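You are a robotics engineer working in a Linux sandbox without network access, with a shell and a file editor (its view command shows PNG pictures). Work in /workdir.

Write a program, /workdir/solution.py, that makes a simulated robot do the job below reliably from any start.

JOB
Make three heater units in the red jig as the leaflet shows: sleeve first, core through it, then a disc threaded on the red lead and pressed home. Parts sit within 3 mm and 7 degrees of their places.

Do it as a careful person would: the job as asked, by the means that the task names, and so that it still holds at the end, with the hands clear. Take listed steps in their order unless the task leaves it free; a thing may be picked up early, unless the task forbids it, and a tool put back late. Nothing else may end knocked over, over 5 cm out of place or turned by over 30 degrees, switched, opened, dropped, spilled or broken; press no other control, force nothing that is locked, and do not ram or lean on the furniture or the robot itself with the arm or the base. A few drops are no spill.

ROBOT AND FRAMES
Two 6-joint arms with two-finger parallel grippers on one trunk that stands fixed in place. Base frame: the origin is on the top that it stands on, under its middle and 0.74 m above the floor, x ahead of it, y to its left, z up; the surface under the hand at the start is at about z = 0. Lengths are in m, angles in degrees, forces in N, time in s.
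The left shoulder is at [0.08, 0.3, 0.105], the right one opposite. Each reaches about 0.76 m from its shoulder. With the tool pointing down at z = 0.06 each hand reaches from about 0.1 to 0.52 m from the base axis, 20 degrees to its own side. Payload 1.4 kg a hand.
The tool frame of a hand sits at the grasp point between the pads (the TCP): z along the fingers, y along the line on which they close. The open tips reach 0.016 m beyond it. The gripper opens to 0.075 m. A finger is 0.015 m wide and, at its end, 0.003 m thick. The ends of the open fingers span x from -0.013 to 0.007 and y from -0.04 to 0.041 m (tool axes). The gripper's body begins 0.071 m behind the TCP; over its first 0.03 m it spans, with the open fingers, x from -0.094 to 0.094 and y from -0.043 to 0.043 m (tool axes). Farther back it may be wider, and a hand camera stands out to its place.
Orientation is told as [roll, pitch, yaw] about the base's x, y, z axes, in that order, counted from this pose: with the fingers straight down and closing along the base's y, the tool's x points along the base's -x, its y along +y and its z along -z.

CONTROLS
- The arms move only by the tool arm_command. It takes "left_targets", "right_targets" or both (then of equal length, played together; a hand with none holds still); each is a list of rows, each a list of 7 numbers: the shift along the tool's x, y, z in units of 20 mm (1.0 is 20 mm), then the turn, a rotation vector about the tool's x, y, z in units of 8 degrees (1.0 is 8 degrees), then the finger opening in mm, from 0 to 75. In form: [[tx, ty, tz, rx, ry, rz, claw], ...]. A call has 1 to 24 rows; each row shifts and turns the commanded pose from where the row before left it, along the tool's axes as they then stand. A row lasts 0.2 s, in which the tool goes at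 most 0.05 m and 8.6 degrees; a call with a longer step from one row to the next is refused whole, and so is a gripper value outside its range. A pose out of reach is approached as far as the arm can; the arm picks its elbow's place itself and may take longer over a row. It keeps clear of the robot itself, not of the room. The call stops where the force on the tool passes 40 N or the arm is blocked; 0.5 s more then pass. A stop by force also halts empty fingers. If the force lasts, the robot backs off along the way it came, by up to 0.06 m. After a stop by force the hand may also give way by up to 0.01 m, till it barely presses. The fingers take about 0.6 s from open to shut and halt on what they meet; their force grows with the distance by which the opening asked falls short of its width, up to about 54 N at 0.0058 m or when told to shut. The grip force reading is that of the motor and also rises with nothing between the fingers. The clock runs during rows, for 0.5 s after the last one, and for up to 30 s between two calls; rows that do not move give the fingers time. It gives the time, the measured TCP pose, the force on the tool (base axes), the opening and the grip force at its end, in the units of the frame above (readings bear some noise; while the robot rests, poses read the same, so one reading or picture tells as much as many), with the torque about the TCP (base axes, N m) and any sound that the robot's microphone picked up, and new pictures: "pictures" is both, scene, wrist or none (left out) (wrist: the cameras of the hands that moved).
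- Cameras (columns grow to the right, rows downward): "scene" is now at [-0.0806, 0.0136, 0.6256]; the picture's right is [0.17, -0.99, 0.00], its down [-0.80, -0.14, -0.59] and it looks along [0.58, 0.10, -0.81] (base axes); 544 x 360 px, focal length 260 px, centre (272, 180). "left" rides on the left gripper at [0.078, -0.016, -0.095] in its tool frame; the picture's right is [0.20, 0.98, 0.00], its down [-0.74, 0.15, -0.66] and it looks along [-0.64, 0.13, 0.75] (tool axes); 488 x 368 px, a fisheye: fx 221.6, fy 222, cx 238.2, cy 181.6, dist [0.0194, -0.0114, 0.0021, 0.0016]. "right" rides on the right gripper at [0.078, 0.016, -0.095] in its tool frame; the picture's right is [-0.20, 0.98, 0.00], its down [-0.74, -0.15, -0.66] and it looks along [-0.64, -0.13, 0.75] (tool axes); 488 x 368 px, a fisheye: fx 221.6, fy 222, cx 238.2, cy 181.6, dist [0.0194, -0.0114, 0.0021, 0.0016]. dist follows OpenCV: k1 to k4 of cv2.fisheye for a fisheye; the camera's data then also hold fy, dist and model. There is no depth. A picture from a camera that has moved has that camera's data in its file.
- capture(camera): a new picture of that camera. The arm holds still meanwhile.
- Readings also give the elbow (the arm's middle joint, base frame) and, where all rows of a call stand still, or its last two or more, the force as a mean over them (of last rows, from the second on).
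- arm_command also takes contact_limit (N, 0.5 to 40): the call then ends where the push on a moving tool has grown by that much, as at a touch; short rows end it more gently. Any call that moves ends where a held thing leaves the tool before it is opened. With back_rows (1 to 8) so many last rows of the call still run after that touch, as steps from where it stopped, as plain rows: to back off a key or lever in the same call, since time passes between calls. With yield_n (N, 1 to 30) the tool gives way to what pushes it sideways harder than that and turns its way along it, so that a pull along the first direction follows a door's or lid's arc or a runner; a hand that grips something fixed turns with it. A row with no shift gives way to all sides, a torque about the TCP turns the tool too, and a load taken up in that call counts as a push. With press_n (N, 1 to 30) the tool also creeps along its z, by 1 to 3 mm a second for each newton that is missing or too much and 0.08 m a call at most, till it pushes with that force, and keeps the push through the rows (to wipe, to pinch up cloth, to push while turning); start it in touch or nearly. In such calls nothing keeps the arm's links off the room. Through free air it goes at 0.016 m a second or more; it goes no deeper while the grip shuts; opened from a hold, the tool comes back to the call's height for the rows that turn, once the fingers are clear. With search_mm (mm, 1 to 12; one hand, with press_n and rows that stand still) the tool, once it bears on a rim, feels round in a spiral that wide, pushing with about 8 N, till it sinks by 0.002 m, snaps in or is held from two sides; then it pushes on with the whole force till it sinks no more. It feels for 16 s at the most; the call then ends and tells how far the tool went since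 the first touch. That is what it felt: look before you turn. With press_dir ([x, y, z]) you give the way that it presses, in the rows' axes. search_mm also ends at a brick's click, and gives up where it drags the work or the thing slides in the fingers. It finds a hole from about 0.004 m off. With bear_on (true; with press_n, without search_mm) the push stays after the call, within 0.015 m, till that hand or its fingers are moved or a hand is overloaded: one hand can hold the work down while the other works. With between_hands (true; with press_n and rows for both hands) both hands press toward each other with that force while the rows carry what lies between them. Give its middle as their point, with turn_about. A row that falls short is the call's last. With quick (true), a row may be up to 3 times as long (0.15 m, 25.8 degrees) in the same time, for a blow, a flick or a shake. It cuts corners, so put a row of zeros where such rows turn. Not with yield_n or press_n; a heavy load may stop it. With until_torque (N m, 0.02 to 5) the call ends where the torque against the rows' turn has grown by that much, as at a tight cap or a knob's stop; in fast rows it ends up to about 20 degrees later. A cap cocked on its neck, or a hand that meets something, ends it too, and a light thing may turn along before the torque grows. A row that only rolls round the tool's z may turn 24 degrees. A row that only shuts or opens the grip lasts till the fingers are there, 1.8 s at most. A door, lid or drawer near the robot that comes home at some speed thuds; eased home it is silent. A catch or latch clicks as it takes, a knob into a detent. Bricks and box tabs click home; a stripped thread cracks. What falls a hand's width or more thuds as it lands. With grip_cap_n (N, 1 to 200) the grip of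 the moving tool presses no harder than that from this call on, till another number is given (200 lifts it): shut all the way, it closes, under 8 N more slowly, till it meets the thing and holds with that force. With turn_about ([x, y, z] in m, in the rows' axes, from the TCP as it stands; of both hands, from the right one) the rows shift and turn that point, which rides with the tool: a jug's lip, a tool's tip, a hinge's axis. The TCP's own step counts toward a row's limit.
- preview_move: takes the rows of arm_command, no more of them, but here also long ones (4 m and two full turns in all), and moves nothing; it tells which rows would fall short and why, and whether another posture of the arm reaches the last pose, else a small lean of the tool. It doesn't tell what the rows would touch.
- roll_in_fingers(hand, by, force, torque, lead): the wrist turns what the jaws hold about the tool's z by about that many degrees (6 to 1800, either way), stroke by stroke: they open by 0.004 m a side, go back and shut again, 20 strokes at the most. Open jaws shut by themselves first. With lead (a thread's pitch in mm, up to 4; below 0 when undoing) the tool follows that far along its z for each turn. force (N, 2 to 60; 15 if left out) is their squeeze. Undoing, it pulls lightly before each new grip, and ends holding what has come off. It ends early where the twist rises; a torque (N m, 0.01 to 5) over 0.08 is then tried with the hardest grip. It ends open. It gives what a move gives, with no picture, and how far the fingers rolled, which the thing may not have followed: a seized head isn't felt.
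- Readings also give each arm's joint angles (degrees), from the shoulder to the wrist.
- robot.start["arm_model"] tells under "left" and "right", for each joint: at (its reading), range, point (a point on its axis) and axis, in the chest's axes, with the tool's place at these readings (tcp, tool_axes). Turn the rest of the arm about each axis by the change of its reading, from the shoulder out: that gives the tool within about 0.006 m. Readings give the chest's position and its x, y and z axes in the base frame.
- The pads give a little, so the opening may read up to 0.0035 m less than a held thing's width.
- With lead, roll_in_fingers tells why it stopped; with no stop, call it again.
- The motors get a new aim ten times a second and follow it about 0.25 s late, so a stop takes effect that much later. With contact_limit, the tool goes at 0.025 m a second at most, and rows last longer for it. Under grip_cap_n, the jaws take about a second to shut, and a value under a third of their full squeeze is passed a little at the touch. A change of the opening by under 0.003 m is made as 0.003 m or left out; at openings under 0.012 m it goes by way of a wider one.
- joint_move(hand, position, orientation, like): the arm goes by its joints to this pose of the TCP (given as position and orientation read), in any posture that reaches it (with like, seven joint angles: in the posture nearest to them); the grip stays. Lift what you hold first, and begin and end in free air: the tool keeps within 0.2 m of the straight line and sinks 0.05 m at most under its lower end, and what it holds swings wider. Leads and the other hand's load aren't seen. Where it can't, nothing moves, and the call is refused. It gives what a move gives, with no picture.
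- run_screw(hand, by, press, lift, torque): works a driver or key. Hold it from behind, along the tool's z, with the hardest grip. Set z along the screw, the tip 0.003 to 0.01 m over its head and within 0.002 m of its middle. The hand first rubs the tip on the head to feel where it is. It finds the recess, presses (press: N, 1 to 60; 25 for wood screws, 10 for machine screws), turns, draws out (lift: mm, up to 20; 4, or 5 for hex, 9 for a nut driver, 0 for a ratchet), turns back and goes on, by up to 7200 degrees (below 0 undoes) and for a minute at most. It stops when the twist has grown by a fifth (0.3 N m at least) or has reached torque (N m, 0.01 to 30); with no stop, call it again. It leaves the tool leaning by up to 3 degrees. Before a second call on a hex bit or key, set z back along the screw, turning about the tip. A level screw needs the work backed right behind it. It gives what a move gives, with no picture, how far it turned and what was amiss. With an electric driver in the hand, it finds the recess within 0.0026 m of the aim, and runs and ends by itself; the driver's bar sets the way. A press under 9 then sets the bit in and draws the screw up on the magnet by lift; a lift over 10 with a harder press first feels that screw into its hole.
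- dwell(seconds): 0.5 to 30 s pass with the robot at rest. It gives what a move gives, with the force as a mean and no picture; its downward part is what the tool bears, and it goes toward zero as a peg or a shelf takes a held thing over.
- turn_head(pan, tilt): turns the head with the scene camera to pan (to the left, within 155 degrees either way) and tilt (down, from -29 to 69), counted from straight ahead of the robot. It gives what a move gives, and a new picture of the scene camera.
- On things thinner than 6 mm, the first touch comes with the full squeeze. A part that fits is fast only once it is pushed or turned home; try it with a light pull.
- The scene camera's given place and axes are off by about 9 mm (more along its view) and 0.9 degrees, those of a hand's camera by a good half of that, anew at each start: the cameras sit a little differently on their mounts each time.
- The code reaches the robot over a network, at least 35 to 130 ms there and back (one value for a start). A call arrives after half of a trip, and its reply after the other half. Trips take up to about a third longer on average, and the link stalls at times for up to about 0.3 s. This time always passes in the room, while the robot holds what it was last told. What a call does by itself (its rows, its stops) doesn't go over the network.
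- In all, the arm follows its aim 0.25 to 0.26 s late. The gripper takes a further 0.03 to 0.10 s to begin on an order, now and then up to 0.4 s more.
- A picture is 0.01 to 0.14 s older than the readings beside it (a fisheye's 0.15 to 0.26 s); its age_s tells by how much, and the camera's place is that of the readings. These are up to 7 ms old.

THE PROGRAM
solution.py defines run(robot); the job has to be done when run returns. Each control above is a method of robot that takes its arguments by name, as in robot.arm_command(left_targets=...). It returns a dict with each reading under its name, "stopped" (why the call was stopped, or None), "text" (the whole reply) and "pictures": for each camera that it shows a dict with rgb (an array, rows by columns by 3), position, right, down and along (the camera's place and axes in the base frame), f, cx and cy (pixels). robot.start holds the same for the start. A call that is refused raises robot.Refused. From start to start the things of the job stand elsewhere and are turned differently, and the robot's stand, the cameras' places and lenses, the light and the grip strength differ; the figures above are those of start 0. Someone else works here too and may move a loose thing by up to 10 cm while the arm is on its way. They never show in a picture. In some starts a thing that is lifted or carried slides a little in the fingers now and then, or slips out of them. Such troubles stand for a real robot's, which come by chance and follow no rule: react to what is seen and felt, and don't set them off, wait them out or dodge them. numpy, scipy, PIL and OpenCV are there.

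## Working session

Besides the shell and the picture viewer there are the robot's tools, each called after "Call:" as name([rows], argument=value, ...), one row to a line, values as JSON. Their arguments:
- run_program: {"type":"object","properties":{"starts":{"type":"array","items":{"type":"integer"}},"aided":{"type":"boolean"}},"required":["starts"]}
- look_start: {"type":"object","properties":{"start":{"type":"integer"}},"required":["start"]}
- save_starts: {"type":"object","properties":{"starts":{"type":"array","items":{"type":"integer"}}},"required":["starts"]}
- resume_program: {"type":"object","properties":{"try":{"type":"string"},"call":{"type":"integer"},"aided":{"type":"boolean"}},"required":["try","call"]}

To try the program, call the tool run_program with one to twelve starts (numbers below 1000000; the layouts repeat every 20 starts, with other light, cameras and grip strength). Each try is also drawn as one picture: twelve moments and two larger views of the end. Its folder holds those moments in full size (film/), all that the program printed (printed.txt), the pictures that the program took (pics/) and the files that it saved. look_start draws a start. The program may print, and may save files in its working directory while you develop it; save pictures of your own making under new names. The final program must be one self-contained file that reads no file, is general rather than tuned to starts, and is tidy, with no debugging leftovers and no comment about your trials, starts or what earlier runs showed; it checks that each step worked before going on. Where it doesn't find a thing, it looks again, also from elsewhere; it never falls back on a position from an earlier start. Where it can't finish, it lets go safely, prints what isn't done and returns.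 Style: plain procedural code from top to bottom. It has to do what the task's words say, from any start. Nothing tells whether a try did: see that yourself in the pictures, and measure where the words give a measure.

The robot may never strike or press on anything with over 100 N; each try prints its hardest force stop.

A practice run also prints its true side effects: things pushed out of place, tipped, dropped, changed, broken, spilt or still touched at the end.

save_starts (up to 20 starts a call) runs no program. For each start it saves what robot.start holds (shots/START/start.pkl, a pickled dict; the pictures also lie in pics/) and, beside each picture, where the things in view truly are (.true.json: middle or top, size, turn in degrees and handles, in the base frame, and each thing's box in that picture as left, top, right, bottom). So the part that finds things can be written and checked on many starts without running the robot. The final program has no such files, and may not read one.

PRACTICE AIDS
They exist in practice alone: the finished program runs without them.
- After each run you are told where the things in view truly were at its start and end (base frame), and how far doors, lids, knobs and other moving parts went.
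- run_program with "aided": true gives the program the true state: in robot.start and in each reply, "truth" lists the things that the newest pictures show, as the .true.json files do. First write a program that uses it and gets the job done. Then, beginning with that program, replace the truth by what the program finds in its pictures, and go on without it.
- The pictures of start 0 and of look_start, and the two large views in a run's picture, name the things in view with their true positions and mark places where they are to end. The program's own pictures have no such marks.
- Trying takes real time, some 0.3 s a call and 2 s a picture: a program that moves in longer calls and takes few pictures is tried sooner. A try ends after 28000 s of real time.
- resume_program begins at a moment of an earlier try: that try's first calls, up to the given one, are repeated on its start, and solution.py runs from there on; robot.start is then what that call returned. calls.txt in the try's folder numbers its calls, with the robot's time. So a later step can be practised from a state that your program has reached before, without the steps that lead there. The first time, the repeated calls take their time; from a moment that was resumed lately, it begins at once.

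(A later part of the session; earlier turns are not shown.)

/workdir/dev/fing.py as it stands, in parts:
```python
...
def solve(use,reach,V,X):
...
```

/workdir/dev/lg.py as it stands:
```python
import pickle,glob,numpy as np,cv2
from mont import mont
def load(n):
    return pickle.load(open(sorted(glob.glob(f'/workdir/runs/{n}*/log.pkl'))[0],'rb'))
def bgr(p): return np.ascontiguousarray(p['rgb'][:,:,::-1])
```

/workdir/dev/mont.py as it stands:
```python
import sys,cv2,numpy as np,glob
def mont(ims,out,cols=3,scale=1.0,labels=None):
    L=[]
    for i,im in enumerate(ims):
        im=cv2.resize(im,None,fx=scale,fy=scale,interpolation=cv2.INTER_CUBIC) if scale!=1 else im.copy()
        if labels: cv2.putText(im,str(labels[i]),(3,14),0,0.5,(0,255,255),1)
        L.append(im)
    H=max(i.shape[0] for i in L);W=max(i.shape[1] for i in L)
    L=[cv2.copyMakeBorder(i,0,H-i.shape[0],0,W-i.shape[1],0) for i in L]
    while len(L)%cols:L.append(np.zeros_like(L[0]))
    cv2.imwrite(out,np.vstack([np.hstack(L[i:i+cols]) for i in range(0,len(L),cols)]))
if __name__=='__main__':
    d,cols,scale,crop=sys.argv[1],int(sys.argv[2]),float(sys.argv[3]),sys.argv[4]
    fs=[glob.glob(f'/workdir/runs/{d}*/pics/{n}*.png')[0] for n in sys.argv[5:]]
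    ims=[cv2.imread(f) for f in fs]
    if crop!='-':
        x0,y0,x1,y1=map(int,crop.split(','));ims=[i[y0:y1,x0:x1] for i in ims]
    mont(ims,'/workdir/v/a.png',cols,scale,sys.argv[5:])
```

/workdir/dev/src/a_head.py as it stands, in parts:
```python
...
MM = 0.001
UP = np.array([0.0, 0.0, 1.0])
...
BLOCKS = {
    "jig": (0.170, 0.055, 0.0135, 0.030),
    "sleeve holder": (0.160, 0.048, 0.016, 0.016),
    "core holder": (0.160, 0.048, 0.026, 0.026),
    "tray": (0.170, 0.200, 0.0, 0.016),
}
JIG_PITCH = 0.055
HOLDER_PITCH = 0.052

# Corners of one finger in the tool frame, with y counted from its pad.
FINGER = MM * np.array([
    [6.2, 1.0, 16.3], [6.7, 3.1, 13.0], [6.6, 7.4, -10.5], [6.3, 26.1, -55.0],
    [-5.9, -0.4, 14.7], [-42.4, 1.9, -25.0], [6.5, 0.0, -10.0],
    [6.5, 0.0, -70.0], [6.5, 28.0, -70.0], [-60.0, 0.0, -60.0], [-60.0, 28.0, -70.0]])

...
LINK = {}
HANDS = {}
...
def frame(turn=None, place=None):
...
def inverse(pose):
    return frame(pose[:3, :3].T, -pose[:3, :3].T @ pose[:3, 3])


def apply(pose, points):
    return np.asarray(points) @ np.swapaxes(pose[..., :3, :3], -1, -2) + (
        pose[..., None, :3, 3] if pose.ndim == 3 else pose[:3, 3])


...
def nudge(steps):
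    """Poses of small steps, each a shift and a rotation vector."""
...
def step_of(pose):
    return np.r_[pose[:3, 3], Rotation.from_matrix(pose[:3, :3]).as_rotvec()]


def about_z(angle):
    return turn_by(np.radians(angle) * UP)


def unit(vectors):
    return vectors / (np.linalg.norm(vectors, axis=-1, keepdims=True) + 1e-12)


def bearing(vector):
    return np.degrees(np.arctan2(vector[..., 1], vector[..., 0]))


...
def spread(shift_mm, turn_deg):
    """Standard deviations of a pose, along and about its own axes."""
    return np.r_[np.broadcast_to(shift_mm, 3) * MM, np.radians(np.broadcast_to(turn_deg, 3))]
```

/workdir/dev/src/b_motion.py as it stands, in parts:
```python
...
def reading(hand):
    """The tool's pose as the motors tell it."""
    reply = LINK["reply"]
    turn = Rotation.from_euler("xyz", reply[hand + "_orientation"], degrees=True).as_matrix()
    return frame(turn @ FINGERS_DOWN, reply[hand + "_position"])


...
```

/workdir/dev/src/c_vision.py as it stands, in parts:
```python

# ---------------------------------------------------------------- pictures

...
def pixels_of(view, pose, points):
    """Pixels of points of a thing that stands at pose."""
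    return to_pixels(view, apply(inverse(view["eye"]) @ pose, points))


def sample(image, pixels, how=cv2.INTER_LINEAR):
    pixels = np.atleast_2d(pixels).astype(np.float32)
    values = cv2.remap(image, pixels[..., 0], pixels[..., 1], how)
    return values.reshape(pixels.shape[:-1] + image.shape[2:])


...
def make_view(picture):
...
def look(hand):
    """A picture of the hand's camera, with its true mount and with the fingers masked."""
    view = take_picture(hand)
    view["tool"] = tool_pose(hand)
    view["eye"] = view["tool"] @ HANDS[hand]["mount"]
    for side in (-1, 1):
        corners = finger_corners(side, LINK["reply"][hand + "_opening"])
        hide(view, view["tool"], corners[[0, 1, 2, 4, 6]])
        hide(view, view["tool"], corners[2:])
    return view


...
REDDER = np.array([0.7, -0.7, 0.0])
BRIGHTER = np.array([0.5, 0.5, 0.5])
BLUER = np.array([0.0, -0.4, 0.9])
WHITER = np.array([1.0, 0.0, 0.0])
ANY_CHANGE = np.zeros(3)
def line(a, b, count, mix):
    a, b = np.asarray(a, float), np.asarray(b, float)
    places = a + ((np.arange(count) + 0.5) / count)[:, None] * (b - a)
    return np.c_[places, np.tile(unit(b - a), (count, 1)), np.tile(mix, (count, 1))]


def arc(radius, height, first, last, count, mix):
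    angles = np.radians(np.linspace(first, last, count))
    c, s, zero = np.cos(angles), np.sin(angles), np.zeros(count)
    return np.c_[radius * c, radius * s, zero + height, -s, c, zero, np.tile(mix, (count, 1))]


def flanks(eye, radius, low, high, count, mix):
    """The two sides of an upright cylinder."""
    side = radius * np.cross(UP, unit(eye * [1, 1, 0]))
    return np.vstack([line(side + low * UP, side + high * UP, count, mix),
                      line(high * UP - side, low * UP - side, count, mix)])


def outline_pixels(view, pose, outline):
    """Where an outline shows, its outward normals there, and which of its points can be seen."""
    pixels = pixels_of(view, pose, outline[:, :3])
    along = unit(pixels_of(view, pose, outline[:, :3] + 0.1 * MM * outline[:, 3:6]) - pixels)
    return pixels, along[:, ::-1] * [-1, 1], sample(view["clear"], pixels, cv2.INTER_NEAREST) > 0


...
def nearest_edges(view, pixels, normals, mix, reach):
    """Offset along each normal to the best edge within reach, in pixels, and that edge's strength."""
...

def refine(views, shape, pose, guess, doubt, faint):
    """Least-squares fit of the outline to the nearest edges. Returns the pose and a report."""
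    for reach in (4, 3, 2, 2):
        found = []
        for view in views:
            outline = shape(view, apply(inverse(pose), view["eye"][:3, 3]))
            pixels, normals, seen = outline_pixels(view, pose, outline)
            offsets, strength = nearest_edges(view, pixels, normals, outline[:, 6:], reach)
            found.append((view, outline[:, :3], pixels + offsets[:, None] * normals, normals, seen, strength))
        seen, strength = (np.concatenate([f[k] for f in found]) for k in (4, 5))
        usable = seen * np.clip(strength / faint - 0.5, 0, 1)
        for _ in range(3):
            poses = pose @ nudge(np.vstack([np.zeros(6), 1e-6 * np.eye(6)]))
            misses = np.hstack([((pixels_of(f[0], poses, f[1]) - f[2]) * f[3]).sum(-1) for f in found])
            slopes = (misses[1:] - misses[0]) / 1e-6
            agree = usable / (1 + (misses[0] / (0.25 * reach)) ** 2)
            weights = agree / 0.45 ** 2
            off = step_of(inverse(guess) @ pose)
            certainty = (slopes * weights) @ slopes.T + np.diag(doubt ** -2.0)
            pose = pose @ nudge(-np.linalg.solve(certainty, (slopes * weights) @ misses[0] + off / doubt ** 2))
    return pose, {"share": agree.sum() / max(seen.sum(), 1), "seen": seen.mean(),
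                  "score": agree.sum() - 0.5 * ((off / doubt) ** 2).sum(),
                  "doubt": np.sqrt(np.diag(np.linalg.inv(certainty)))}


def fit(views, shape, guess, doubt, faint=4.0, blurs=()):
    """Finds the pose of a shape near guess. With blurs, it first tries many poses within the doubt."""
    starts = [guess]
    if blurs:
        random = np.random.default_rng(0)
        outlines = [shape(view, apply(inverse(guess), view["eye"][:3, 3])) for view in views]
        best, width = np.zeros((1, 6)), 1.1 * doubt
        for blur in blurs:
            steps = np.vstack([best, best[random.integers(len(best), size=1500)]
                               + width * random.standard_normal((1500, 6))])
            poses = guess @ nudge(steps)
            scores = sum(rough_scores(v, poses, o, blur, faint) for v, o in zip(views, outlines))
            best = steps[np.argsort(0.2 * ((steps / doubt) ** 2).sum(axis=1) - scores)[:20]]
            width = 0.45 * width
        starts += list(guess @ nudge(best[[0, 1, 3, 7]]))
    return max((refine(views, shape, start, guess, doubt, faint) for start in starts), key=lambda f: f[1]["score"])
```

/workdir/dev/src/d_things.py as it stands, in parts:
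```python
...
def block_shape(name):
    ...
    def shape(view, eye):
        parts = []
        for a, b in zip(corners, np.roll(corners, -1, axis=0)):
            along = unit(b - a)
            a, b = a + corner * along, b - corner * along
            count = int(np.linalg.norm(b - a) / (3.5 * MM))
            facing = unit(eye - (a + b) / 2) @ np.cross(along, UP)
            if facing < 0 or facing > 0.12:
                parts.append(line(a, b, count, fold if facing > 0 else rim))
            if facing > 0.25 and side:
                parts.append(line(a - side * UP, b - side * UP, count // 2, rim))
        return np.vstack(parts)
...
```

View /workdir/v/a.png

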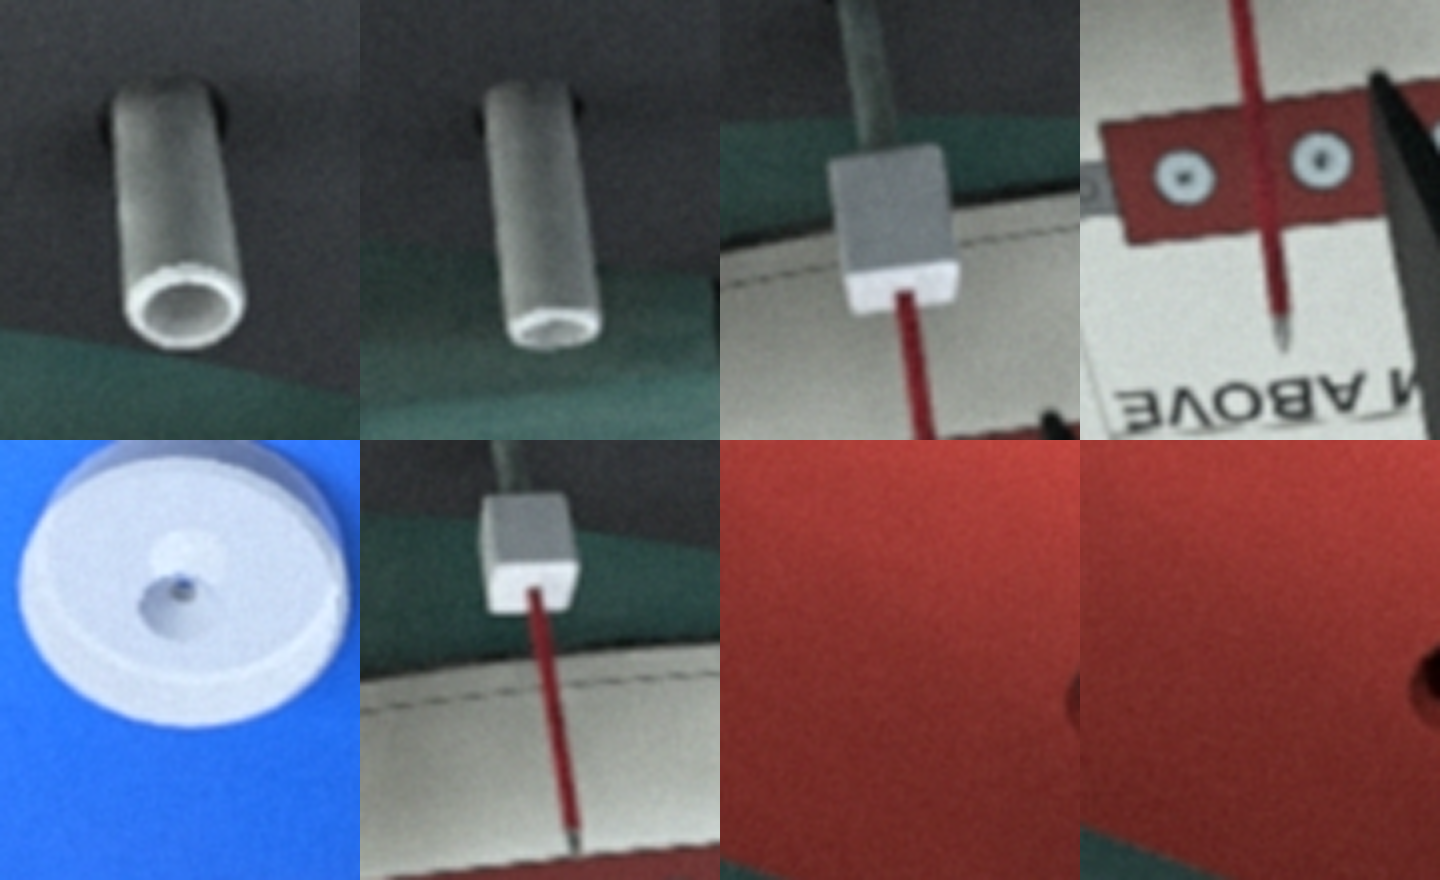

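```bash
cd /workdir/dev; cat > src/e_parts.py <<'E'

# ---------------------------------------------------------------- the parts' outlines
# A part's frame lies at its lower end, with z along its axis.

def tube(eye, radius, low, high, count, mix, ends):
    """Silhouette of an upright cylinder seen from above, with its lower and upper ends or without."""
    facing = bearing(eye)
    parts = [flanks(eye, radius, low + 0.5 * MM, high - 0.5 * MM, count, mix)]
    count = int(5 + 1500 * radius)
    if "lower" in ends:
        parts.append(arc(radius, low, facing - 65, facing + 65, count, mix))
    if "upper" in ends:
        parts.append(arc(radius, high, facing + 105, facing + 255, count, mix))
    return np.vstack(parts)


def sleeve_shape(sunk):
    def shape(view, eye):
        facing = bearing(eye)
        return np.vstack([tube(eye, SLEEVE_RADIUS, sunk, SLEEVE_LENGTH, 8, PALER, ["upper"] + ["lower"] * (sunk == 0)),
                          arc(SLEEVE_RADIUS, SLEEVE_LENGTH, facing - 60, facing + 60, 7, PALER)])
    return shape


def collar_outline(eye):
    corners = np.array([[1, 1, 0], [-1, 1, 0], [-1, -1, 0], [1, -1, 0]]) * COLLAR_WIDTH / 2
    low, high = PIN_LENGTH * UP, (PIN_LENGTH + COLLAR_HEIGHT) * UP
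    ahead = np.roll(corners, -1, axis=0)
    facing = (unit(eye - low - corners) * unit(corners + ahead)).sum(axis=1)
    parts = []
    for k, (a, b) in enumerate(zip(corners, ahead)):
        inset = 0.1 * (b - a)
        if not 0 < facing[k] < 0.25:
            parts.append(line(a + inset + high, b - inset + high, 6, PALER))
        if facing[k] > 0:
            parts.append(line(a + inset + low, b - inset + low, 6, ANY_CHANGE))
        if (facing[k] > 0) != (facing[k - 3] > 0):
            parts.append(line(*((b + low, b + high) if facing[k] > 0 else (b + high, b + low)), 5, ANY_CHANGE))
    return np.vstack(parts)


def core_shape(sunk):
    def shape(view, eye):
        parts = [collar_outline(eye),
                 tube(eye, LEAD_RADIUS, PIN_LENGTH + COLLAR_HEIGHT + 6 * MM, LEAD_END, 12, REDDER, [])]
        if sunk < PIN_LENGTH - 10 * MM:
            parts.append(tube(eye, PIN_RADIUS, sunk, PIN_LENGTH - 5 * MM, 8, ANY_CHANGE, ["lower"] * (sunk == 0)))
        return np.vstack(parts)
    return shape


def disc_shape(view, eye):
    facing = bearing(eye)
    return np.vstack([tube(eye, DISC_RADIUS, 0.0, DISC_HEIGHT, 3, ANY_CHANGE, ["lower", "upper"]),
                      arc(DISC_RADIUS, DISC_HEIGHT, facing - 65, facing + 65, 16, BRIGHTER)])
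E
python3 - <<'E'
s=open('src/a_head.py').read()
s=s.replace('''HOLDER_PITCH = 0.052
''','''HOLDER_PITCH = 0.052
SLEEVE_LENGTH, SLEEVE_RADIUS = 0.030, 0.003
PIN_LENGTH, PIN_RADIUS = 0.036, 0.00165
COLLAR_HEIGHT, COLLAR_WIDTH = 0.010, 0.009
CORE_LENGTH, LEAD_END, LEAD_RADIUS = 0.085, 0.082, 0.0008
DISC_HEIGHT, DISC_RADIUS = 0.008, 0.0125
''')
open('src/a_head.py','w').write(s)
s=open('src/c_vision.py').read()
s=s.replace('WHITER = np.array([1.0, 0.0, 0.0])','PALER = np.array([0.0, 0.7, 0.7])')
open('src/c_vision.py','w').write(s)
E
cat > off.py <<'E'
import glob,pickle,time
from lg import *
for f in sorted(glob.glob('/workdir/dev/src/*.py')): exec(compile(open(f).read(),f,'exec'))
np.set_printoptions(precision=2,suppress=True,linewidth=200)
def overlay(view,items,centre=None,half=40,scale=5):
    im=np.ascontiguousarray(view['rgb'][:,:,::-1]).copy()
    if centre is None: x0,y0=0,0
    else:
        x0=int(np.clip(centre[0]-half,0,im.shape[1]-2*half));y0=int(np.clip(centre[1]-half,0,im.shape[0]-2*half));im=im[y0:y0+2*half,x0:x0+2*half]
    im=cv2.resize(im,None,fx=scale,fy=scale,interpolation=cv2.INTER_CUBIC)
    for shape,pose,col in items:
        o=shape(view,apply(inverse(pose),view['eye'][:3,3]));px,n,seen=outline_pixels(view,pose,o)
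        for p,s in zip(px,seen):
            q=(p-[x0,y0]+0.5)*scale-0.5
            if np.abs(q).max()<5000: cv2.circle(im,tuple(np.round(q*16).astype(int).tolist()),16 if scale>1.6 else 8,col if s else (255,0,255),-1,cv2.LINE_AA,4)
    return im
def relook(reply,hand):
    global take_picture
    LINK['reply']=reply
    take_picture=lambda c: make_view(reply['pictures'][c])
    return look(hand)
E
cat > t_parts.py <<'E'
exec(open('off.py').read())
L=load('004')
for h,idx in(('right',(1,3)),('left',(31,33))):
    r=L[0][1];LINK['reply']=r;M=inverse(reading(h))@make_view(r['pictures'][h])['eye']
    views=[dict(make_view(L[i][1]['pictures'][h]),eye=M,opening=L[i][1][h+'_opening']) for i in idx]
    F,rep=fit(views,fingers_outline,np.eye(4),spread(5,0.3),blurs=(6,4,2,1.5))
    HANDS[h]=dict(base=np.array([0.06,0.3 if h=='left' else -0.3,0]),mount=inverse(F)@M,tilt=np.eye(3))
ims=[];zs=[]
def rep_(t,P,r): print(t,P[:3,3]*1e3,'yaw %.1f'%bearing(P[:3,0]),'tilt',np.degrees(P[:2,2]),'share %.2f seen %.2f'%(r['share'],r['seen']),r['doubt'][:3]*1e3,np.degrees(r['doubt'][3:]))
for i,name,c,yaw,k in ((6,'sleeve holder',(0.306,-0.234),-123,1),(7,'sleeve holder',(0.306,-0.234),-123,1),(8,'sleeve holder',(0.306,-0.234),-123,1),(10,'core holder',(0.455,-0.142),-113,1),(11,'core holder',(0.455,-0.142),-113,1),(16,'core holder',(0.455,-0.142),-113,1)):
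    v=relook(L[i][1],'right');G=frame(about_z(yaw),[*c,BLOCKS[name][3]]);t=time.time()
    P,r=fit([v],block_shape(name),G,spread((8,8,5),(2,2,3)),faint=3,blurs=(6,4,2,1.5));rep_(f'{i} {name} {time.time()-t:.2f}s',P,r)
    items=[(block_shape(name),P,(0,255,255))]
    for k in(1,0,-1):
        g=P@frame(None,[k*HOLDER_PITCH,0,0.004-BLOCKS[name][3]])
        sh=sleeve_shape(0.013) if name[0]=='s' else core_shape(0.023)
        Q,r=fit([v],sh,g,spread((1.5,1.5,1.5),(1.5,1.5,1 if name[0]=='s' else 12)),blurs=(2,1.5,1));rep_(f'    {k}',inverse(P)@Q,r);items.append((sh,Q,(0,255,0)))
        if k==1: zs.append(overlay(v,items[-1:],pixels_of(v,Q,[[0,0,0.022 if name[0]=='s' else 0.05]])[0],60,4))
    ims.append(overlay(v,items,scale=1))
for i in (36,37):
    v=relook(L[i][1],'left')
    for c in ((0.296,0.24),(0.356,0.204),(0.385,0.27)):
        Q,r=fit([v],disc_shape,frame(None,[*c,0.004]),spread((8,8,5),(2,2,1)),blurs=(6,4,2,1));rep_(f'{i} disc',Q,r)
        if i==37:zs.append(overlay(v,[(disc_shape,Q,(0,0,255))],pixels_of(v,Q,[[0,0,0.004]])[0],60,4))
mont(ims,'/workdir/v/a.png',3);mont(zs,'/workdir/v/b.png',3)
E
python3 t_parts.py
```

```text
6 sleeve holder 0.21s [ 306. -234.   16.] yaw -123.0 tilt [0. 0.] share 0.00 seen 0.00 [8. 8. 5.] [2. 2. 3.]
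    1 [ 52.   0. -12.] yaw 0.0 tilt [0. 0.] share 0.00 seen 0.00 [1.5 1.5 1.5] [1.5 1.5 1. ]
    0 [  0.   0. -12.] yaw 0.0 tilt [0. 0.] share 0.00 seen 0.00 [1.5 1.5 1.5] [1.5 1.5 1. ]
    -1 [-52.   0. -12.] yaw 0.0 tilt [0. 0.] share 0.00 seen 0.00 [1.5 1.5 1.5] [1.5 1.5 1. ]
7 sleeve holder 0.26s [ 308.69 -230.65   19.87] yaw -122.7 tilt [-1.64 -1.67] share 0.80 seen 0.94 [1.28 0.24 0.48] [0.54 0.17 0.11]
    1 [54.71 -2.7  -7.47] yaw 0.0 tilt [ 1.63 -2.51] share 0.77 seen 1.00 [0.4  0.64 0.53] [0.92 0.63 1.  ]
    0 [ 2.92 -1.42 -9.18] yaw 0.1 tilt [ 3.37 -1.86] share 0.53 seen 1.00 [0.95 0.61 0.7 ] [0.83 1.06 1.  ]
    -1 [-50.84  -0.53 -10.62] yaw 0.0 tilt [ 2.38 -1.01] share 0.55 seen 1.00 [1.24 0.54 0.62] [0.87 1.26 1.  ]
8 sleeve holder 0.16s [ 307.46 -232.29   19.87] yaw -122.7 tilt [-1.94 -1.67] share 0.69 seen 0.93 [0.49 0.9  0.71] [0.51 0.63 0.69]
    1 [53.39 -2.08 -9.23] yaw 0.0 tilt [ 0.64 -1.14] share 0.76 seen 1.00 [0.24 0.42 0.22] [0.67 0.41 1.  ]
    0 [ 3.56 -1.55 -9.32] yaw 0.1 tilt [ 3.99 -1.81] share 0.80 seen 1.00 [0.79 0.4  0.38] [0.53 0.83 1.  ]
    -1 [-50.58  -0.3  -11.08] yaw 0.0 tilt [ 3.26 -1.09] share 0.63 seen 1.00 [1.25 0.43 0.44] [0.73 1.14 1.  ]Traceback (most recent call last):
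  File "/workdir/dev/t_parts.py", line 11, in <module>
    v=relook(L[i][1],'right');G=frame(about_z(yaw),[*c,BLOCKS[name][3]]);t=time.time()
  File "<string>", line 21, in relook
  File "/workdir/dev/src/c_vision.py", line 58, in look
    view = take_picture(hand)
  File "<string>", line 20, in <lambda>
KeyError: 'right'
```

```bash
cd /workdir/dev; python3 - <<'E'
from lg import *
L=load('004')
for i,(t,r) in enumerate(L): print(i,list(r['pictures']),r['right_position'],r['right_orientation'],r['left_position'],r['left_orientation']) if i in list(range(5,17))+list(range(34,40)) else 0
E
sed -i "s/((6,'sleeve holder',(0.306,-0.234),-123,1),(7,'sleeve holder',(0.306,-0.234),-123,1),(8,'sleeve holder',(0.306,-0.234),-123,1),(10,'core holder',(0.455,-0.142),-113,1),(11,'core holder',(0.455,-0.142),-113,1),(16,/((9,'sleeve holder',(0.306,-0.234),-123,1),(7,'sleeve holder',(0.306,-0.234),-123,1),(8,'sleeve holder',(0.306,-0.234),-123,1),(12,'core holder',(0.455,-0.142),-113,1),(11,'core holder',(0.455,-0.142),-113,1),(13,/; s/for i in (36,37)/for i in (37,38)/" t_parts.py; python3 t_parts.py
```

```text
5 ['right'] [0.36, -0.3291, 0.1498] [0.1, -54.9, -10.2] [0.3972, 0.2974, 0.1316] [-0.2, 0.2, 0.1]
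6 ['right'] [0.36, -0.3294, 0.1499] [0.1, -54.9, -10.2] [0.3972, 0.2974, 0.1316] [-0.2, 0.2, 0.1]
7 ['right'] [0.342, -0.2943, 0.0528] [-0.1, -30.5, 0.0] [0.3972, 0.2974, 0.1316] [-0.2, 0.2, 0.1]
8 ['right'] [0.3642, -0.2935, 0.0394] [0.1, -34.9, -0.2] [0.3972, 0.2974, 0.1316] [-0.2, 0.2, 0.1]
9 ['right'] [0.3439, -0.2935, 0.0259] [0.1, -34.6, -0.1] [0.3972, 0.2973, 0.1316] [-0.2, 0.2, 0.0]
10 [] [0.3292, -0.2499, 0.1399] [-0.1, -30.0, 0.0] [0.3972, 0.2974, 0.1316] [-0.2, 0.2, 0.1]
11 ['right'] [0.48, -0.2049, 0.1126] [0.1, -44.8, -0.1] [0.3972, 0.2974, 0.1316] [-0.2, 0.2, 0.1]
12 ['right'] [0.4901, -0.2153, 0.0773] [0.2, -44.9, -10.1] [0.3972, 0.2974, 0.1316] [-0.2, 0.2, 0.1]
13 ['right'] [0.5028, -0.2171, 0.0815] [0.5, -49.6, -10.4] [0.3972, 0.2974, 0.1316] [-0.2, 0.2, 0.1]
14 [] [0.4005, -0.2202, 0.1682] [0.2, -45.0, -0.5] [0.3972, 0.2973, 0.1316] [-0.2, 0.2, 0.0]
15 [] [0.3303, -0.0998, 0.1407] [-0.1, -20.4, 20.1] [0.3972, 0.2974, 0.1316] [-0.2, 0.2, 0.1]
16 ['right'] [0.3204, -0.0287, 0.0699] [0.0, -0.3, 0.0] [0.3972, 0.2974, 0.1316] [-0.2, 0.2, 0.1]
34 ['left'] [0.3303, -0.3007, 0.1395] [-0.2, -19.8, 0.0] [0.3605, 0.3296, 0.1498] [0.3, -54.9, 9.5]
35 ['left'] [0.3303, -0.3006, 0.1395] [-0.2, -19.8, 0.0] [0.3602, 0.3306, 0.1498] [0.3, -54.9, 9.7]
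36 ['left'] [0.3303, -0.3006, 0.1395] [-0.2, -19.8, 0.0] [0.3603, 0.3303, 0.1498] [0.3, -54.9, 9.6]
37 ['left'] [0.3303, -0.3007, 0.1395] [-0.2, -19.8, 0.0] [0.3656, 0.2569, 0.0281] [0.2, -25.0, -0.2]
38 ['left'] [0.3303, -0.3008, 0.1395] [-0.2, -19.8, 0.0] [0.3735, 0.2566, 0.0168] [0.1, -23.4, -0.2]
39 ['left'] [0.3303, -0.3007, 0.1395] [-0.2, -19.8, 0.0] [0.3633, 0.2568, 0.0309] [0.0, -33.3, -0.3]
9 sleeve holder 0.32s [ 308.82 -231.15   20.4 ] yaw -122.8 tilt [-2.   -1.47] share 0.53 seen 0.98 [1.4  0.18 0.2 ] [0.22 0.15 0.11]
    1 [56.04 -3.09 -9.95] yaw 0.0 tilt [ 1.96 -3.01] share 0.82 seen 1.00 [0.32 0.54 0.2 ] [0.64 0.46 1.  ]
    0 [  3.88  -1.52 -10.66] yaw 0.1 tilt [ 4.44 -2.43] share 0.60 seen 1.00 [0.98 0.64 0.34] [0.74 0.92 1.  ]
    -1 [-50.67  -0.32 -11.05] yaw 0.0 tilt [ 2.56 -0.89] share 0.47 seen 1.00 [1.33 0.61 0.29] [0.98 1.28 1.  ]
7 sleeve holder 0.18s [ 308.69 -230.65   19.87] yaw -122.7 tilt [-1.64 -1.67] share 0.80 seen 0.94 [1.28 0.24 0.48] [0.54 0.17 0.11]
    1 [54.71 -2.7  -7.47] yaw 0.0 tilt [ 1.63 -2.51] share 0.77 seen 1.00 [0.4  0.64 0.53] [0.92 0.63 1.  ]
    0 [ 2.92 -1.42 -9.18] yaw 0.1 tilt [ 3.37 -1.86] share 0.53 seen 1.00 [0.95 0.61 0.7 ] [0.83 1.06 1.  ]
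    -1 [-50.84  -0.53 -10.62] yaw 0.0 tilt [ 2.38 -1.01] share 0.55 seen 1.00 [1.24 0.54 0.62] [0.87 1.26 1.  ]
8 sleeve holder 0.12s [ 307.46 -232.29   19.87] yaw -122.7 tilt [-1.94 -1.67] share 0.69 seen 0.93 [0.49 0.9  0.71] [0.51 0.63 0.69]
    1 [53.39 -2.08 -9.23] yaw 0.0 tilt [ 0.64 -1.14] share 0.76 seen 1.00 [0.24 0.42 0.22] [0.67 0.41 1.  ]
    0 [ 3.56 -1.55 -9.32] yaw 0.1 tilt [ 3.99 -1.81] share 0.80 seen 1.00 [0.79 0.4  0.38] [0.53 0.83 1.  ]
    -1 [-50.58  -0.3  -11.08] yaw 0.0 tilt [ 3.26 -1.09] share 0.63 seen 1.00 [1.25 0.43 0.44] [0.73 1.14 1.  ]
12 core holder 0.23s [ 456.56 -137.04   32.2 ] yaw -112.8 tilt [-1.54 -2.36] share 0.49 seen 0.57 [0.2  0.51 0.48] [0.52 0.28 0.3 ]
    1 [ 51.97   0.51 -15.01] yaw 11.3 tilt [-0.64 -0.64] share 0.69 seen 1.00 [0.08 0.51 0.14] [0.54 0.09 0.66]
    0 [ -0.46   0.87 -21.6 ] yaw 5.4 tilt [-1.98 -0.97] share 0.43 seen 1.00 [0.72 0.81 0.37] [0.87 0.78 4.21]
    -1 [-51.25  -0.4  -22.95] yaw -14.9 tilt [ 1.21 -0.02] share 0.33 seen 1.00 [1.3  0.37 0.59] [0.38 1.33 2.57]
11 core holder 0.24s [ 458.19 -134.58   32.96] yaw -113.2 tilt [-1.36 -1.9 ] share 0.61 seen 0.70 [1.44 0.47 0.61] [0.43 0.42 0.37]
    1 [ 53.29   0.17 -14.84] yaw 12.6 tilt [-0.25  0.01] share 0.79 seen 1.00 [0.14 0.64 0.4 ] [0.68 0.16 0.89]
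    0 [  1.11   0.37 -15.44] yaw 1.4 tilt [-0.86 -1.84] share 0.65 seen 1.00 [0.61 0.55 0.48] [0.56 0.63 2.05]
    -1 [-52.12   0.34 -15.73] yaw -11.7 tilt [-0.9   1.79] share 0.55 seen 1.00 [1.12 0.39 0.5 ] [0.38 0.99 1.96]
13 core holder 0.25s [ 467.01 -144.36   26.31] yaw -113.7 tilt [ 0.14 -2.57] share 0.42 seen 0.50 [0.86 2.22 1.98] [1.67 0.39 0.63]
    1 [ 48.68  -2.06 -17.73] yaw -5.1 tilt [-0.73 -1.77] share 0.39 seen 1.00 [0.29 0.93 0.4 ] [1.07 0.34 1.4 ]
    0 [ -0.1    0.39 -21.76] yaw 18.3 tilt [-0.18  0.25] share 0.11 seen 1.00 [0.61 1.23 0.59] [1.26 0.66 3.14]
    -1 [-53.06  -4.36 -20.83] yaw -17.7 tilt [-0.27 -1.8 ] share 0.16 seen 1.00 [1.4  0.55 0.34] [0.8  1.13 2.16]
37 disc [296.84 239.53  -0.5 ] yaw -0.0 tilt [0.15 0.25] share 0.68 seen 1.00 [0.13 0.06 0.2 ] [0.61 0.43 0.97]
37 disc [361.11 202.61  -4.6 ] yaw 0.0 tilt [-0.01  0.53] share 0.61 seen 1.00 [0.63 0.22 0.45] [0.59 0.52 0.99]
37 disc [390.29 271.46  -5.88] yaw -0.0 tilt [-0.19 -0.6 ] share 0.68 seen 1.00 [0.93 0.25 0.55] [0.62 0.56 1.  ]
38 disc [296.72 240.28   0.45] yaw -0.4 tilt [1.08 0.31] share 0.78 seen 0.82 [0.12 0.05 0.16] [0.5  0.41 0.92]
38 disc [360.97 203.71  -3.95] yaw 0.0 tilt [-0.23  0.57] share 0.68 seen 1.00 [0.53 0.19 0.37] [0.48 0.44 0.99]
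38 disc [391.42 272.83  -5.91] yaw 0.0 tilt [-0.75 -0.58] share 0.67 seen 1.00 [0.86 0.25 0.49] [0.56 0.52 1.  ]
```

View /workdir/v/a.png

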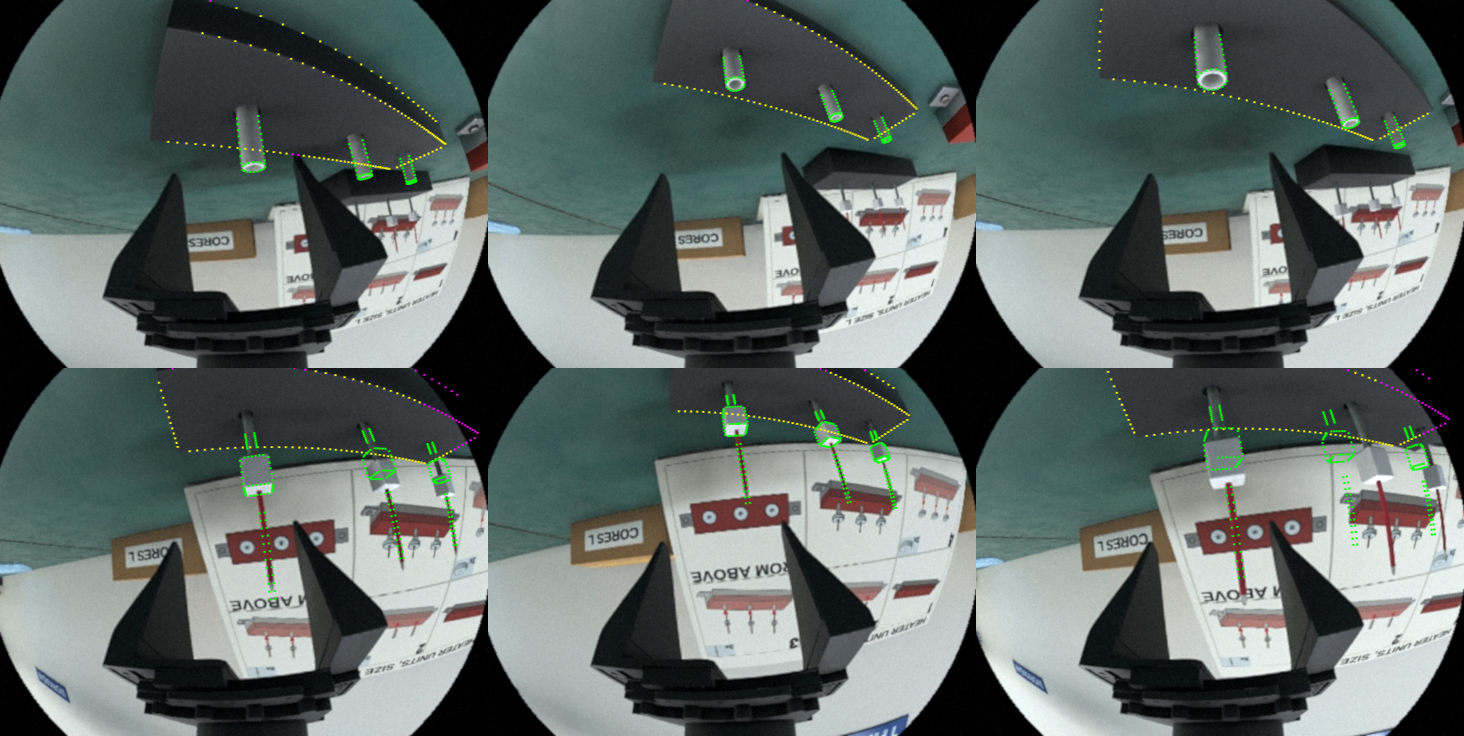

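View /workdir/v/b.png

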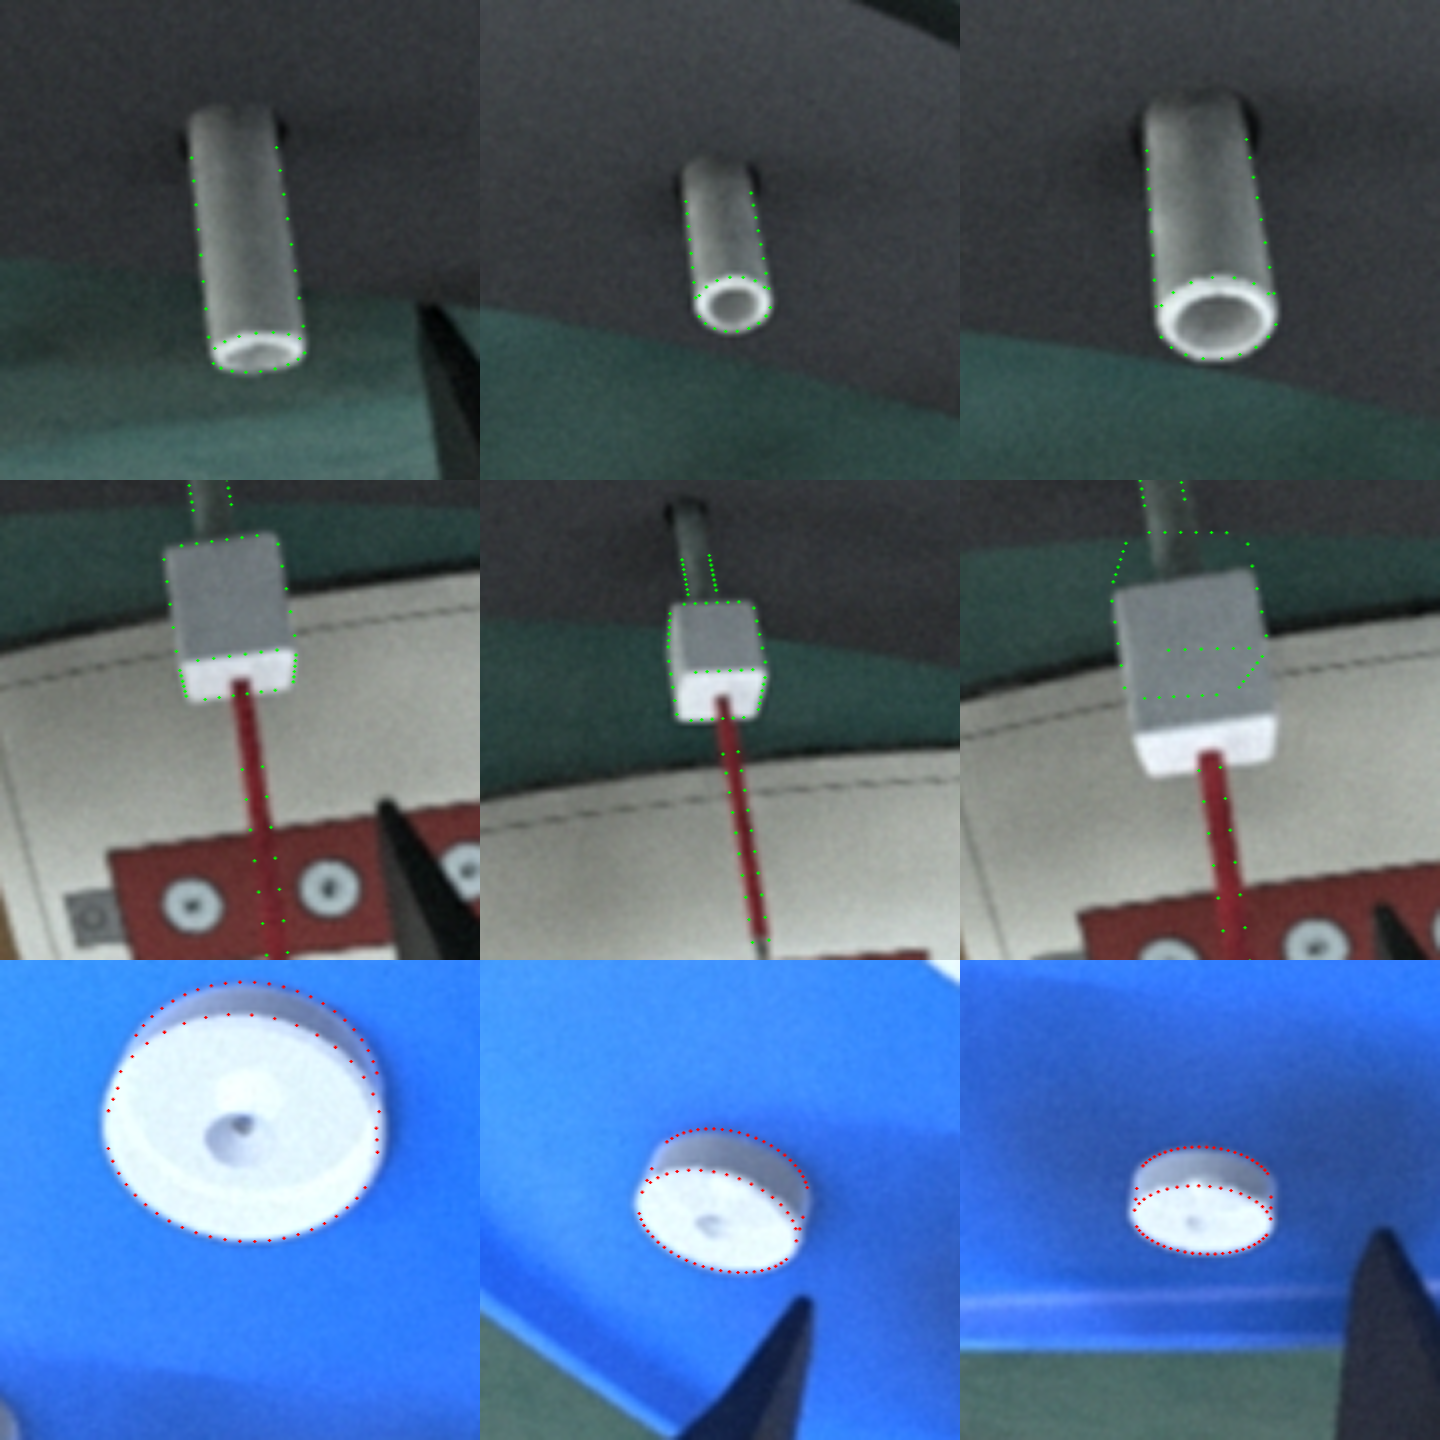

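```bash
cd /workdir/dev; python3 - <<'E'
s=open('src/c_vision.py').read()
old=s[s.index('def refine'):s.index('def fit(')]
new='''def refine(views, shape, pose, guess, doubt, faint):
    """Least-squares fit of the outline to the nearest edges. Returns the pose and a report.

    Bright things look a little too large, so the outline may also swell by part of a pixel.
    """
    swell, doubt = 0.0, np.r_[doubt, 0.4]
    for reach in (4, 3, 2, 2):
        found = []
        for view in views:
            outline = shape(view, apply(inverse(pose), view["eye"][:3, 3]))
            pixels, normals, seen = outline_pixels(view, pose, outline)
            offsets, strength = nearest_edges(view, pixels + swell * normals, normals, outline[:, 6:], reach)
            edges = pixels + (swell + offsets)[:, None] * normals
            found.append((view, outline[:, :3], edges, normals, seen, strength))
        seen, strength = (np.concatenate([f[k] for f in found]) for k in (4, 5))
        usable = seen * np.clip(strength / faint - 0.5, 0, 1)
        for _ in range(3):
            poses = pose @ nudge(np.vstack([np.zeros(6), 1e-6 * np.eye(6)]))
            misses = np.hstack([((pixels_of(f[0], poses, f[1]) - f[2]) * f[3]).sum(-1) for f in found]) + swell
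            slopes = np.vstack([(misses[1:] - misses[0]) / 1e-6, np.ones(len(seen))])
            agree = usable / (1 + (misses[0] / (0.3 * reach)) ** 2)
            weights = agree / 0.5 ** 2
            off = np.r_[step_of(inverse(guess) @ pose), swell]
            certainty = (slopes * weights) @ slopes.T + np.diag(doubt ** -2.0)
            step = -np.linalg.solve(certainty, (slopes * weights) @ misses[0] + off / doubt ** 2)
            pose, swell = pose @ nudge(step[:6]), swell + step[6]
    return pose, {"share": agree.sum() / max(seen.sum(), 1), "seen": seen.mean(), "swell": swell,
                  "score": agree.sum() - 0.5 * ((off / doubt) ** 2).sum(),
                  "doubt": np.sqrt(np.diag(np.linalg.inv(certainty)))[:6]}


'''
s=s.replace(old,new);open('src/c_vision.py','w').write(s)
s=open('src/d_things.py').read()
s=s.replace("if facing < 0 or facing > 0.12:\n                parts.append(line(a, b, count, fold if facing > 0 else rim))","if facing < 0.06 or facing > 0.15:\n                parts.append(line(a, b, count, fold if facing > 0.06 else rim))")
open('src/d_things.py','w').write(s)
s=open('src/a_head.py').read()
s=s.replace("PIN_LENGTH, PIN_RADIUS = 0.036","PIN_LENGTH, PIN_RADIUS = 0.043").replace("0.085, 0.082,","0.085, 0.078,")
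open('src/a_head.py','w').write(s)
s=open('t_parts.py').read()
s=s.replace("'share %.2f seen %.2f'%(r['share'],r['seen'])","'share %.2f seen %.2f sw %.2f'%(r['share'],r['seen'],r['swell'])")
s=s.replace("        if k==1: zs","""        if name[0]=='c':
            hs=np.arange(70,92,0.5);px=pixels_of(v,Q,np.c_[0*hs,0*hs,hs]*MM);c=sample(v['image'],px)
            if k==1 and i==13:print(np.c_[hs,c].round(1)[::2].T)
        if k==1: zs""")
open('t_parts.py','w').write(s)
E
python3 t_parts.py
```

```text
9 sleeve holder 0.33s [ 307.11 -233.1    20.72] yaw -122.6 tilt [-2.17 -1.67] share 0.53 seen 0.98 sw -0.25 [0.11 0.27 0.25] [0.25 0.12 0.12]
    1 [ 52.4   -0.93 -11.4 ] yaw 0.0 tilt [ 0.67 -1.15] share 0.89 seen 1.00 sw 0.73 [0.53 0.92 0.5 ] [0.92 0.6  1.  ]
    0 [ -0.1   -0.27 -11.95] yaw 0.0 tilt [ 1.36 -0.49] share 0.92 seen 1.00 sw 0.70 [1.15 0.74 0.4 ] [0.8  1.08 1.  ]
    -1 [-52.18  -0.29 -11.9 ] yaw 0.0 tilt [ 1.02 -0.06] share 0.85 seen 1.00 sw 0.64 [1.36 0.6  0.28] [0.87 1.27 1.  ]
7 sleeve holder 0.30s [ 307.75 -231.53   20.4 ] yaw -122.7 tilt [-1.53 -1.87] share 0.79 seen 0.93 sw -0.16 [0.16 0.19 0.3 ] [0.48 0.17 0.12]
    1 [ 52.31  -0.37 -11.33] yaw 0.0 tilt [ 0.55 -1.06] share 0.91 seen 1.00 sw 0.73 [0.53 0.88 1.06] [1.   0.68 1.  ]
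    0 [  0.07  -0.   -11.74] yaw 0.0 tilt [ 1.12 -1.07] share 0.91 seen 1.00 sw 0.70 [1.07 0.67 0.85] [0.81 1.1  1.  ]
    -1 [-52.18   0.01 -11.74] yaw 0.0 tilt [ 0.97 -0.81] share 0.87 seen 1.00 sw 0.52 [1.29 0.56 0.64] [0.86 1.28 1.  ]
8 sleeve holder 0.19s [ 307.46 -232.29   19.88] yaw -122.7 tilt [-1.93 -1.68] share 0.73 seen 0.93 sw 0.05 [0.52 0.96 0.8 ] [0.55 0.67 0.73]
    1 [ 52.77  -0.89 -10.7 ] yaw 0.0 tilt [ 0.41 -0.72] share 0.85 seen 1.00 sw 0.62 [0.37 0.7  0.76] [0.76 0.46 1.  ]
    0 [  0.32   0.   -11.59] yaw 0.0 tilt [ 1.45 -0.69] share 0.92 seen 1.00 sw 0.75 [1.13 0.56 0.67] [0.63 1.03 1.  ]
    -1 [-52.18   0.12 -11.85] yaw 0.0 tilt [ 1.25 -0.77] share 0.85 seen 1.00 sw 0.50 [1.36 0.46 0.47] [0.77 1.26 1.  ]
12 core holder 0.32s [ 456.6  -137.03   32.2 ] yaw -112.9 tilt [-1.47 -2.38] share 0.51 seen 0.57 sw 0.08 [0.24 0.6  0.56] [0.68 0.3  0.33]
    1 [ 52.08   0.43 -21.9 ] yaw 11.1 tilt [-0.6  -0.68] share 0.75 seen 1.00 sw 0.02 [0.09 0.6  0.23] [0.63 0.1  0.71]
    0 [  2.13  -1.67 -21.27] yaw 18.8 tilt [-0.61 -2.27] share 0.62 seen 1.00 sw -0.01 [0.39 0.73 0.25] [0.69 0.37 1.8 ]
    -1 [-50.93  -0.6  -21.51] yaw -14.3 tilt [0.58 0.29] share 0.70 seen 1.00 sw 0.17 [1.07 0.33 0.26] [0.29 0.86 1.73]
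11 core holder 0.31s [ 457.33 -135.93   33.28] yaw -112.9 tilt [-1.49 -2.3 ] share 0.60 seen 0.69 sw -0.08 [0.21 0.54 0.64] [0.47 0.37 0.35]
    1 [ 52.01   0.06 -21.64] yaw 12.8 tilt [-0.69 -0.06] share 0.91 seen 1.00 sw 0.08 [0.17 0.78 0.62] [0.78 0.17 0.98]
    0 [  0.25   0.27 -22.27] yaw 0.2 tilt [-1.2  -1.77] share 0.80 seen 1.00 sw 0.16 [0.73 0.62 0.62] [0.63 0.69 2.09]
    -1 [-51.85  -0.03 -22.22] yaw -15.7 tilt [-0.62  1.05] share 0.72 seen 1.00 sw 0.28 [1.21 0.36 0.57] [0.32 1.04 2.14]
13 core holder 0.31s [ 465.24 -143.22   27.57] yaw -113.6 tilt [-0.2  -2.54] share 0.46 seen 0.47 sw -0.05 [0.85 2.13 1.98] [1.69 0.41 0.67]
    1 [ 50.07  -6.83 -17.53] yaw 12.0 tilt [-0.28 -2.35] share 0.71 seen 1.00 sw 0.12 [0.07 0.52 0.16] [0.55 0.07 0.65]
[[ 70.   71.   72.   73.   74.   75.   76.   77.   78.   79.   80.   81.   82.   83.   84.   85.   86.   87.   88.   89.   90.   91. ]
 [112.2 124.3 122.5 128.1 123.4 116.2 111.8 106.8 109.8 110.5 112.7 120.2 114.7 156.3 162.2 156.7 214.3 158.5 144.8 161.1 179.5 173.6]
 [ 40.1  44.1  42.3  44.6  45.1  43.1  42.8  40.8  43.9  46.8  43.1  45.4  51.  159.7 170.  163.7 220.1 164.4 116.6 121.3 125.5 137.2]
 [ 47.   51.2  49.5  53.1  52.9  49.4  47.9  48.   50.3  51.6  51.1  54.2  57.1 163.6 167.5 160.7 218.4 161.  112.8 117.1 120.5 134.2]]
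    0 [ -3.88  -2.39 -18.76] yaw 16.3 tilt [-1.76 -1.84] share 0.27 seen 1.00 sw 0.98 [0.6  0.89 0.25] [0.77 0.68 4.57]
    -1 [-51.23   1.2  -22.56] yaw -8.1 tilt [ 0.02 -0.19] share 0.16 seen 1.00 sw 0.03 [1.33 0.6  0.49] [0.6  1.33 4.52]
37 disc [296.76 239.53  -0.39] yaw 0.0 tilt [0.14 0.23] share 0.73 seen 1.00 sw -0.08 [0.51 0.07 0.91] [0.65 0.48 0.97]
37 disc [363.23 201.93  -6.28] yaw -0.0 tilt [0.67 0.36] share 0.69 seen 1.00 sw 0.43 [1.77 0.57 1.32] [0.63 0.75 0.99]
37 disc [392.78 272.04  -7.51] yaw -0.0 tilt [ 0.49 -0.51] share 0.75 seen 1.00 sw 0.36 [2.41 0.59 1.45] [0.66 0.86 1.  ]
38 disc [296.65 240.28   0.59] yaw -0.4 tilt [1.05 0.28] share 0.81 seen 0.82 sw -0.13 [0.36 0.06 0.69] [0.55 0.45 0.92]
38 disc [362.28 203.26  -5.  ] yaw 0.0 tilt [0.19 0.39] share 0.73 seen 1.00 sw 0.32 [1.45 0.5  1.08] [0.54 0.66 0.99]
38 disc [394.07 273.52  -7.57] yaw 0.0 tilt [ 0.13 -0.43] share 0.75 seen 1.00 sw 0.44 [2.14 0.58 1.25] [0.6  0.83 1.  ]
```

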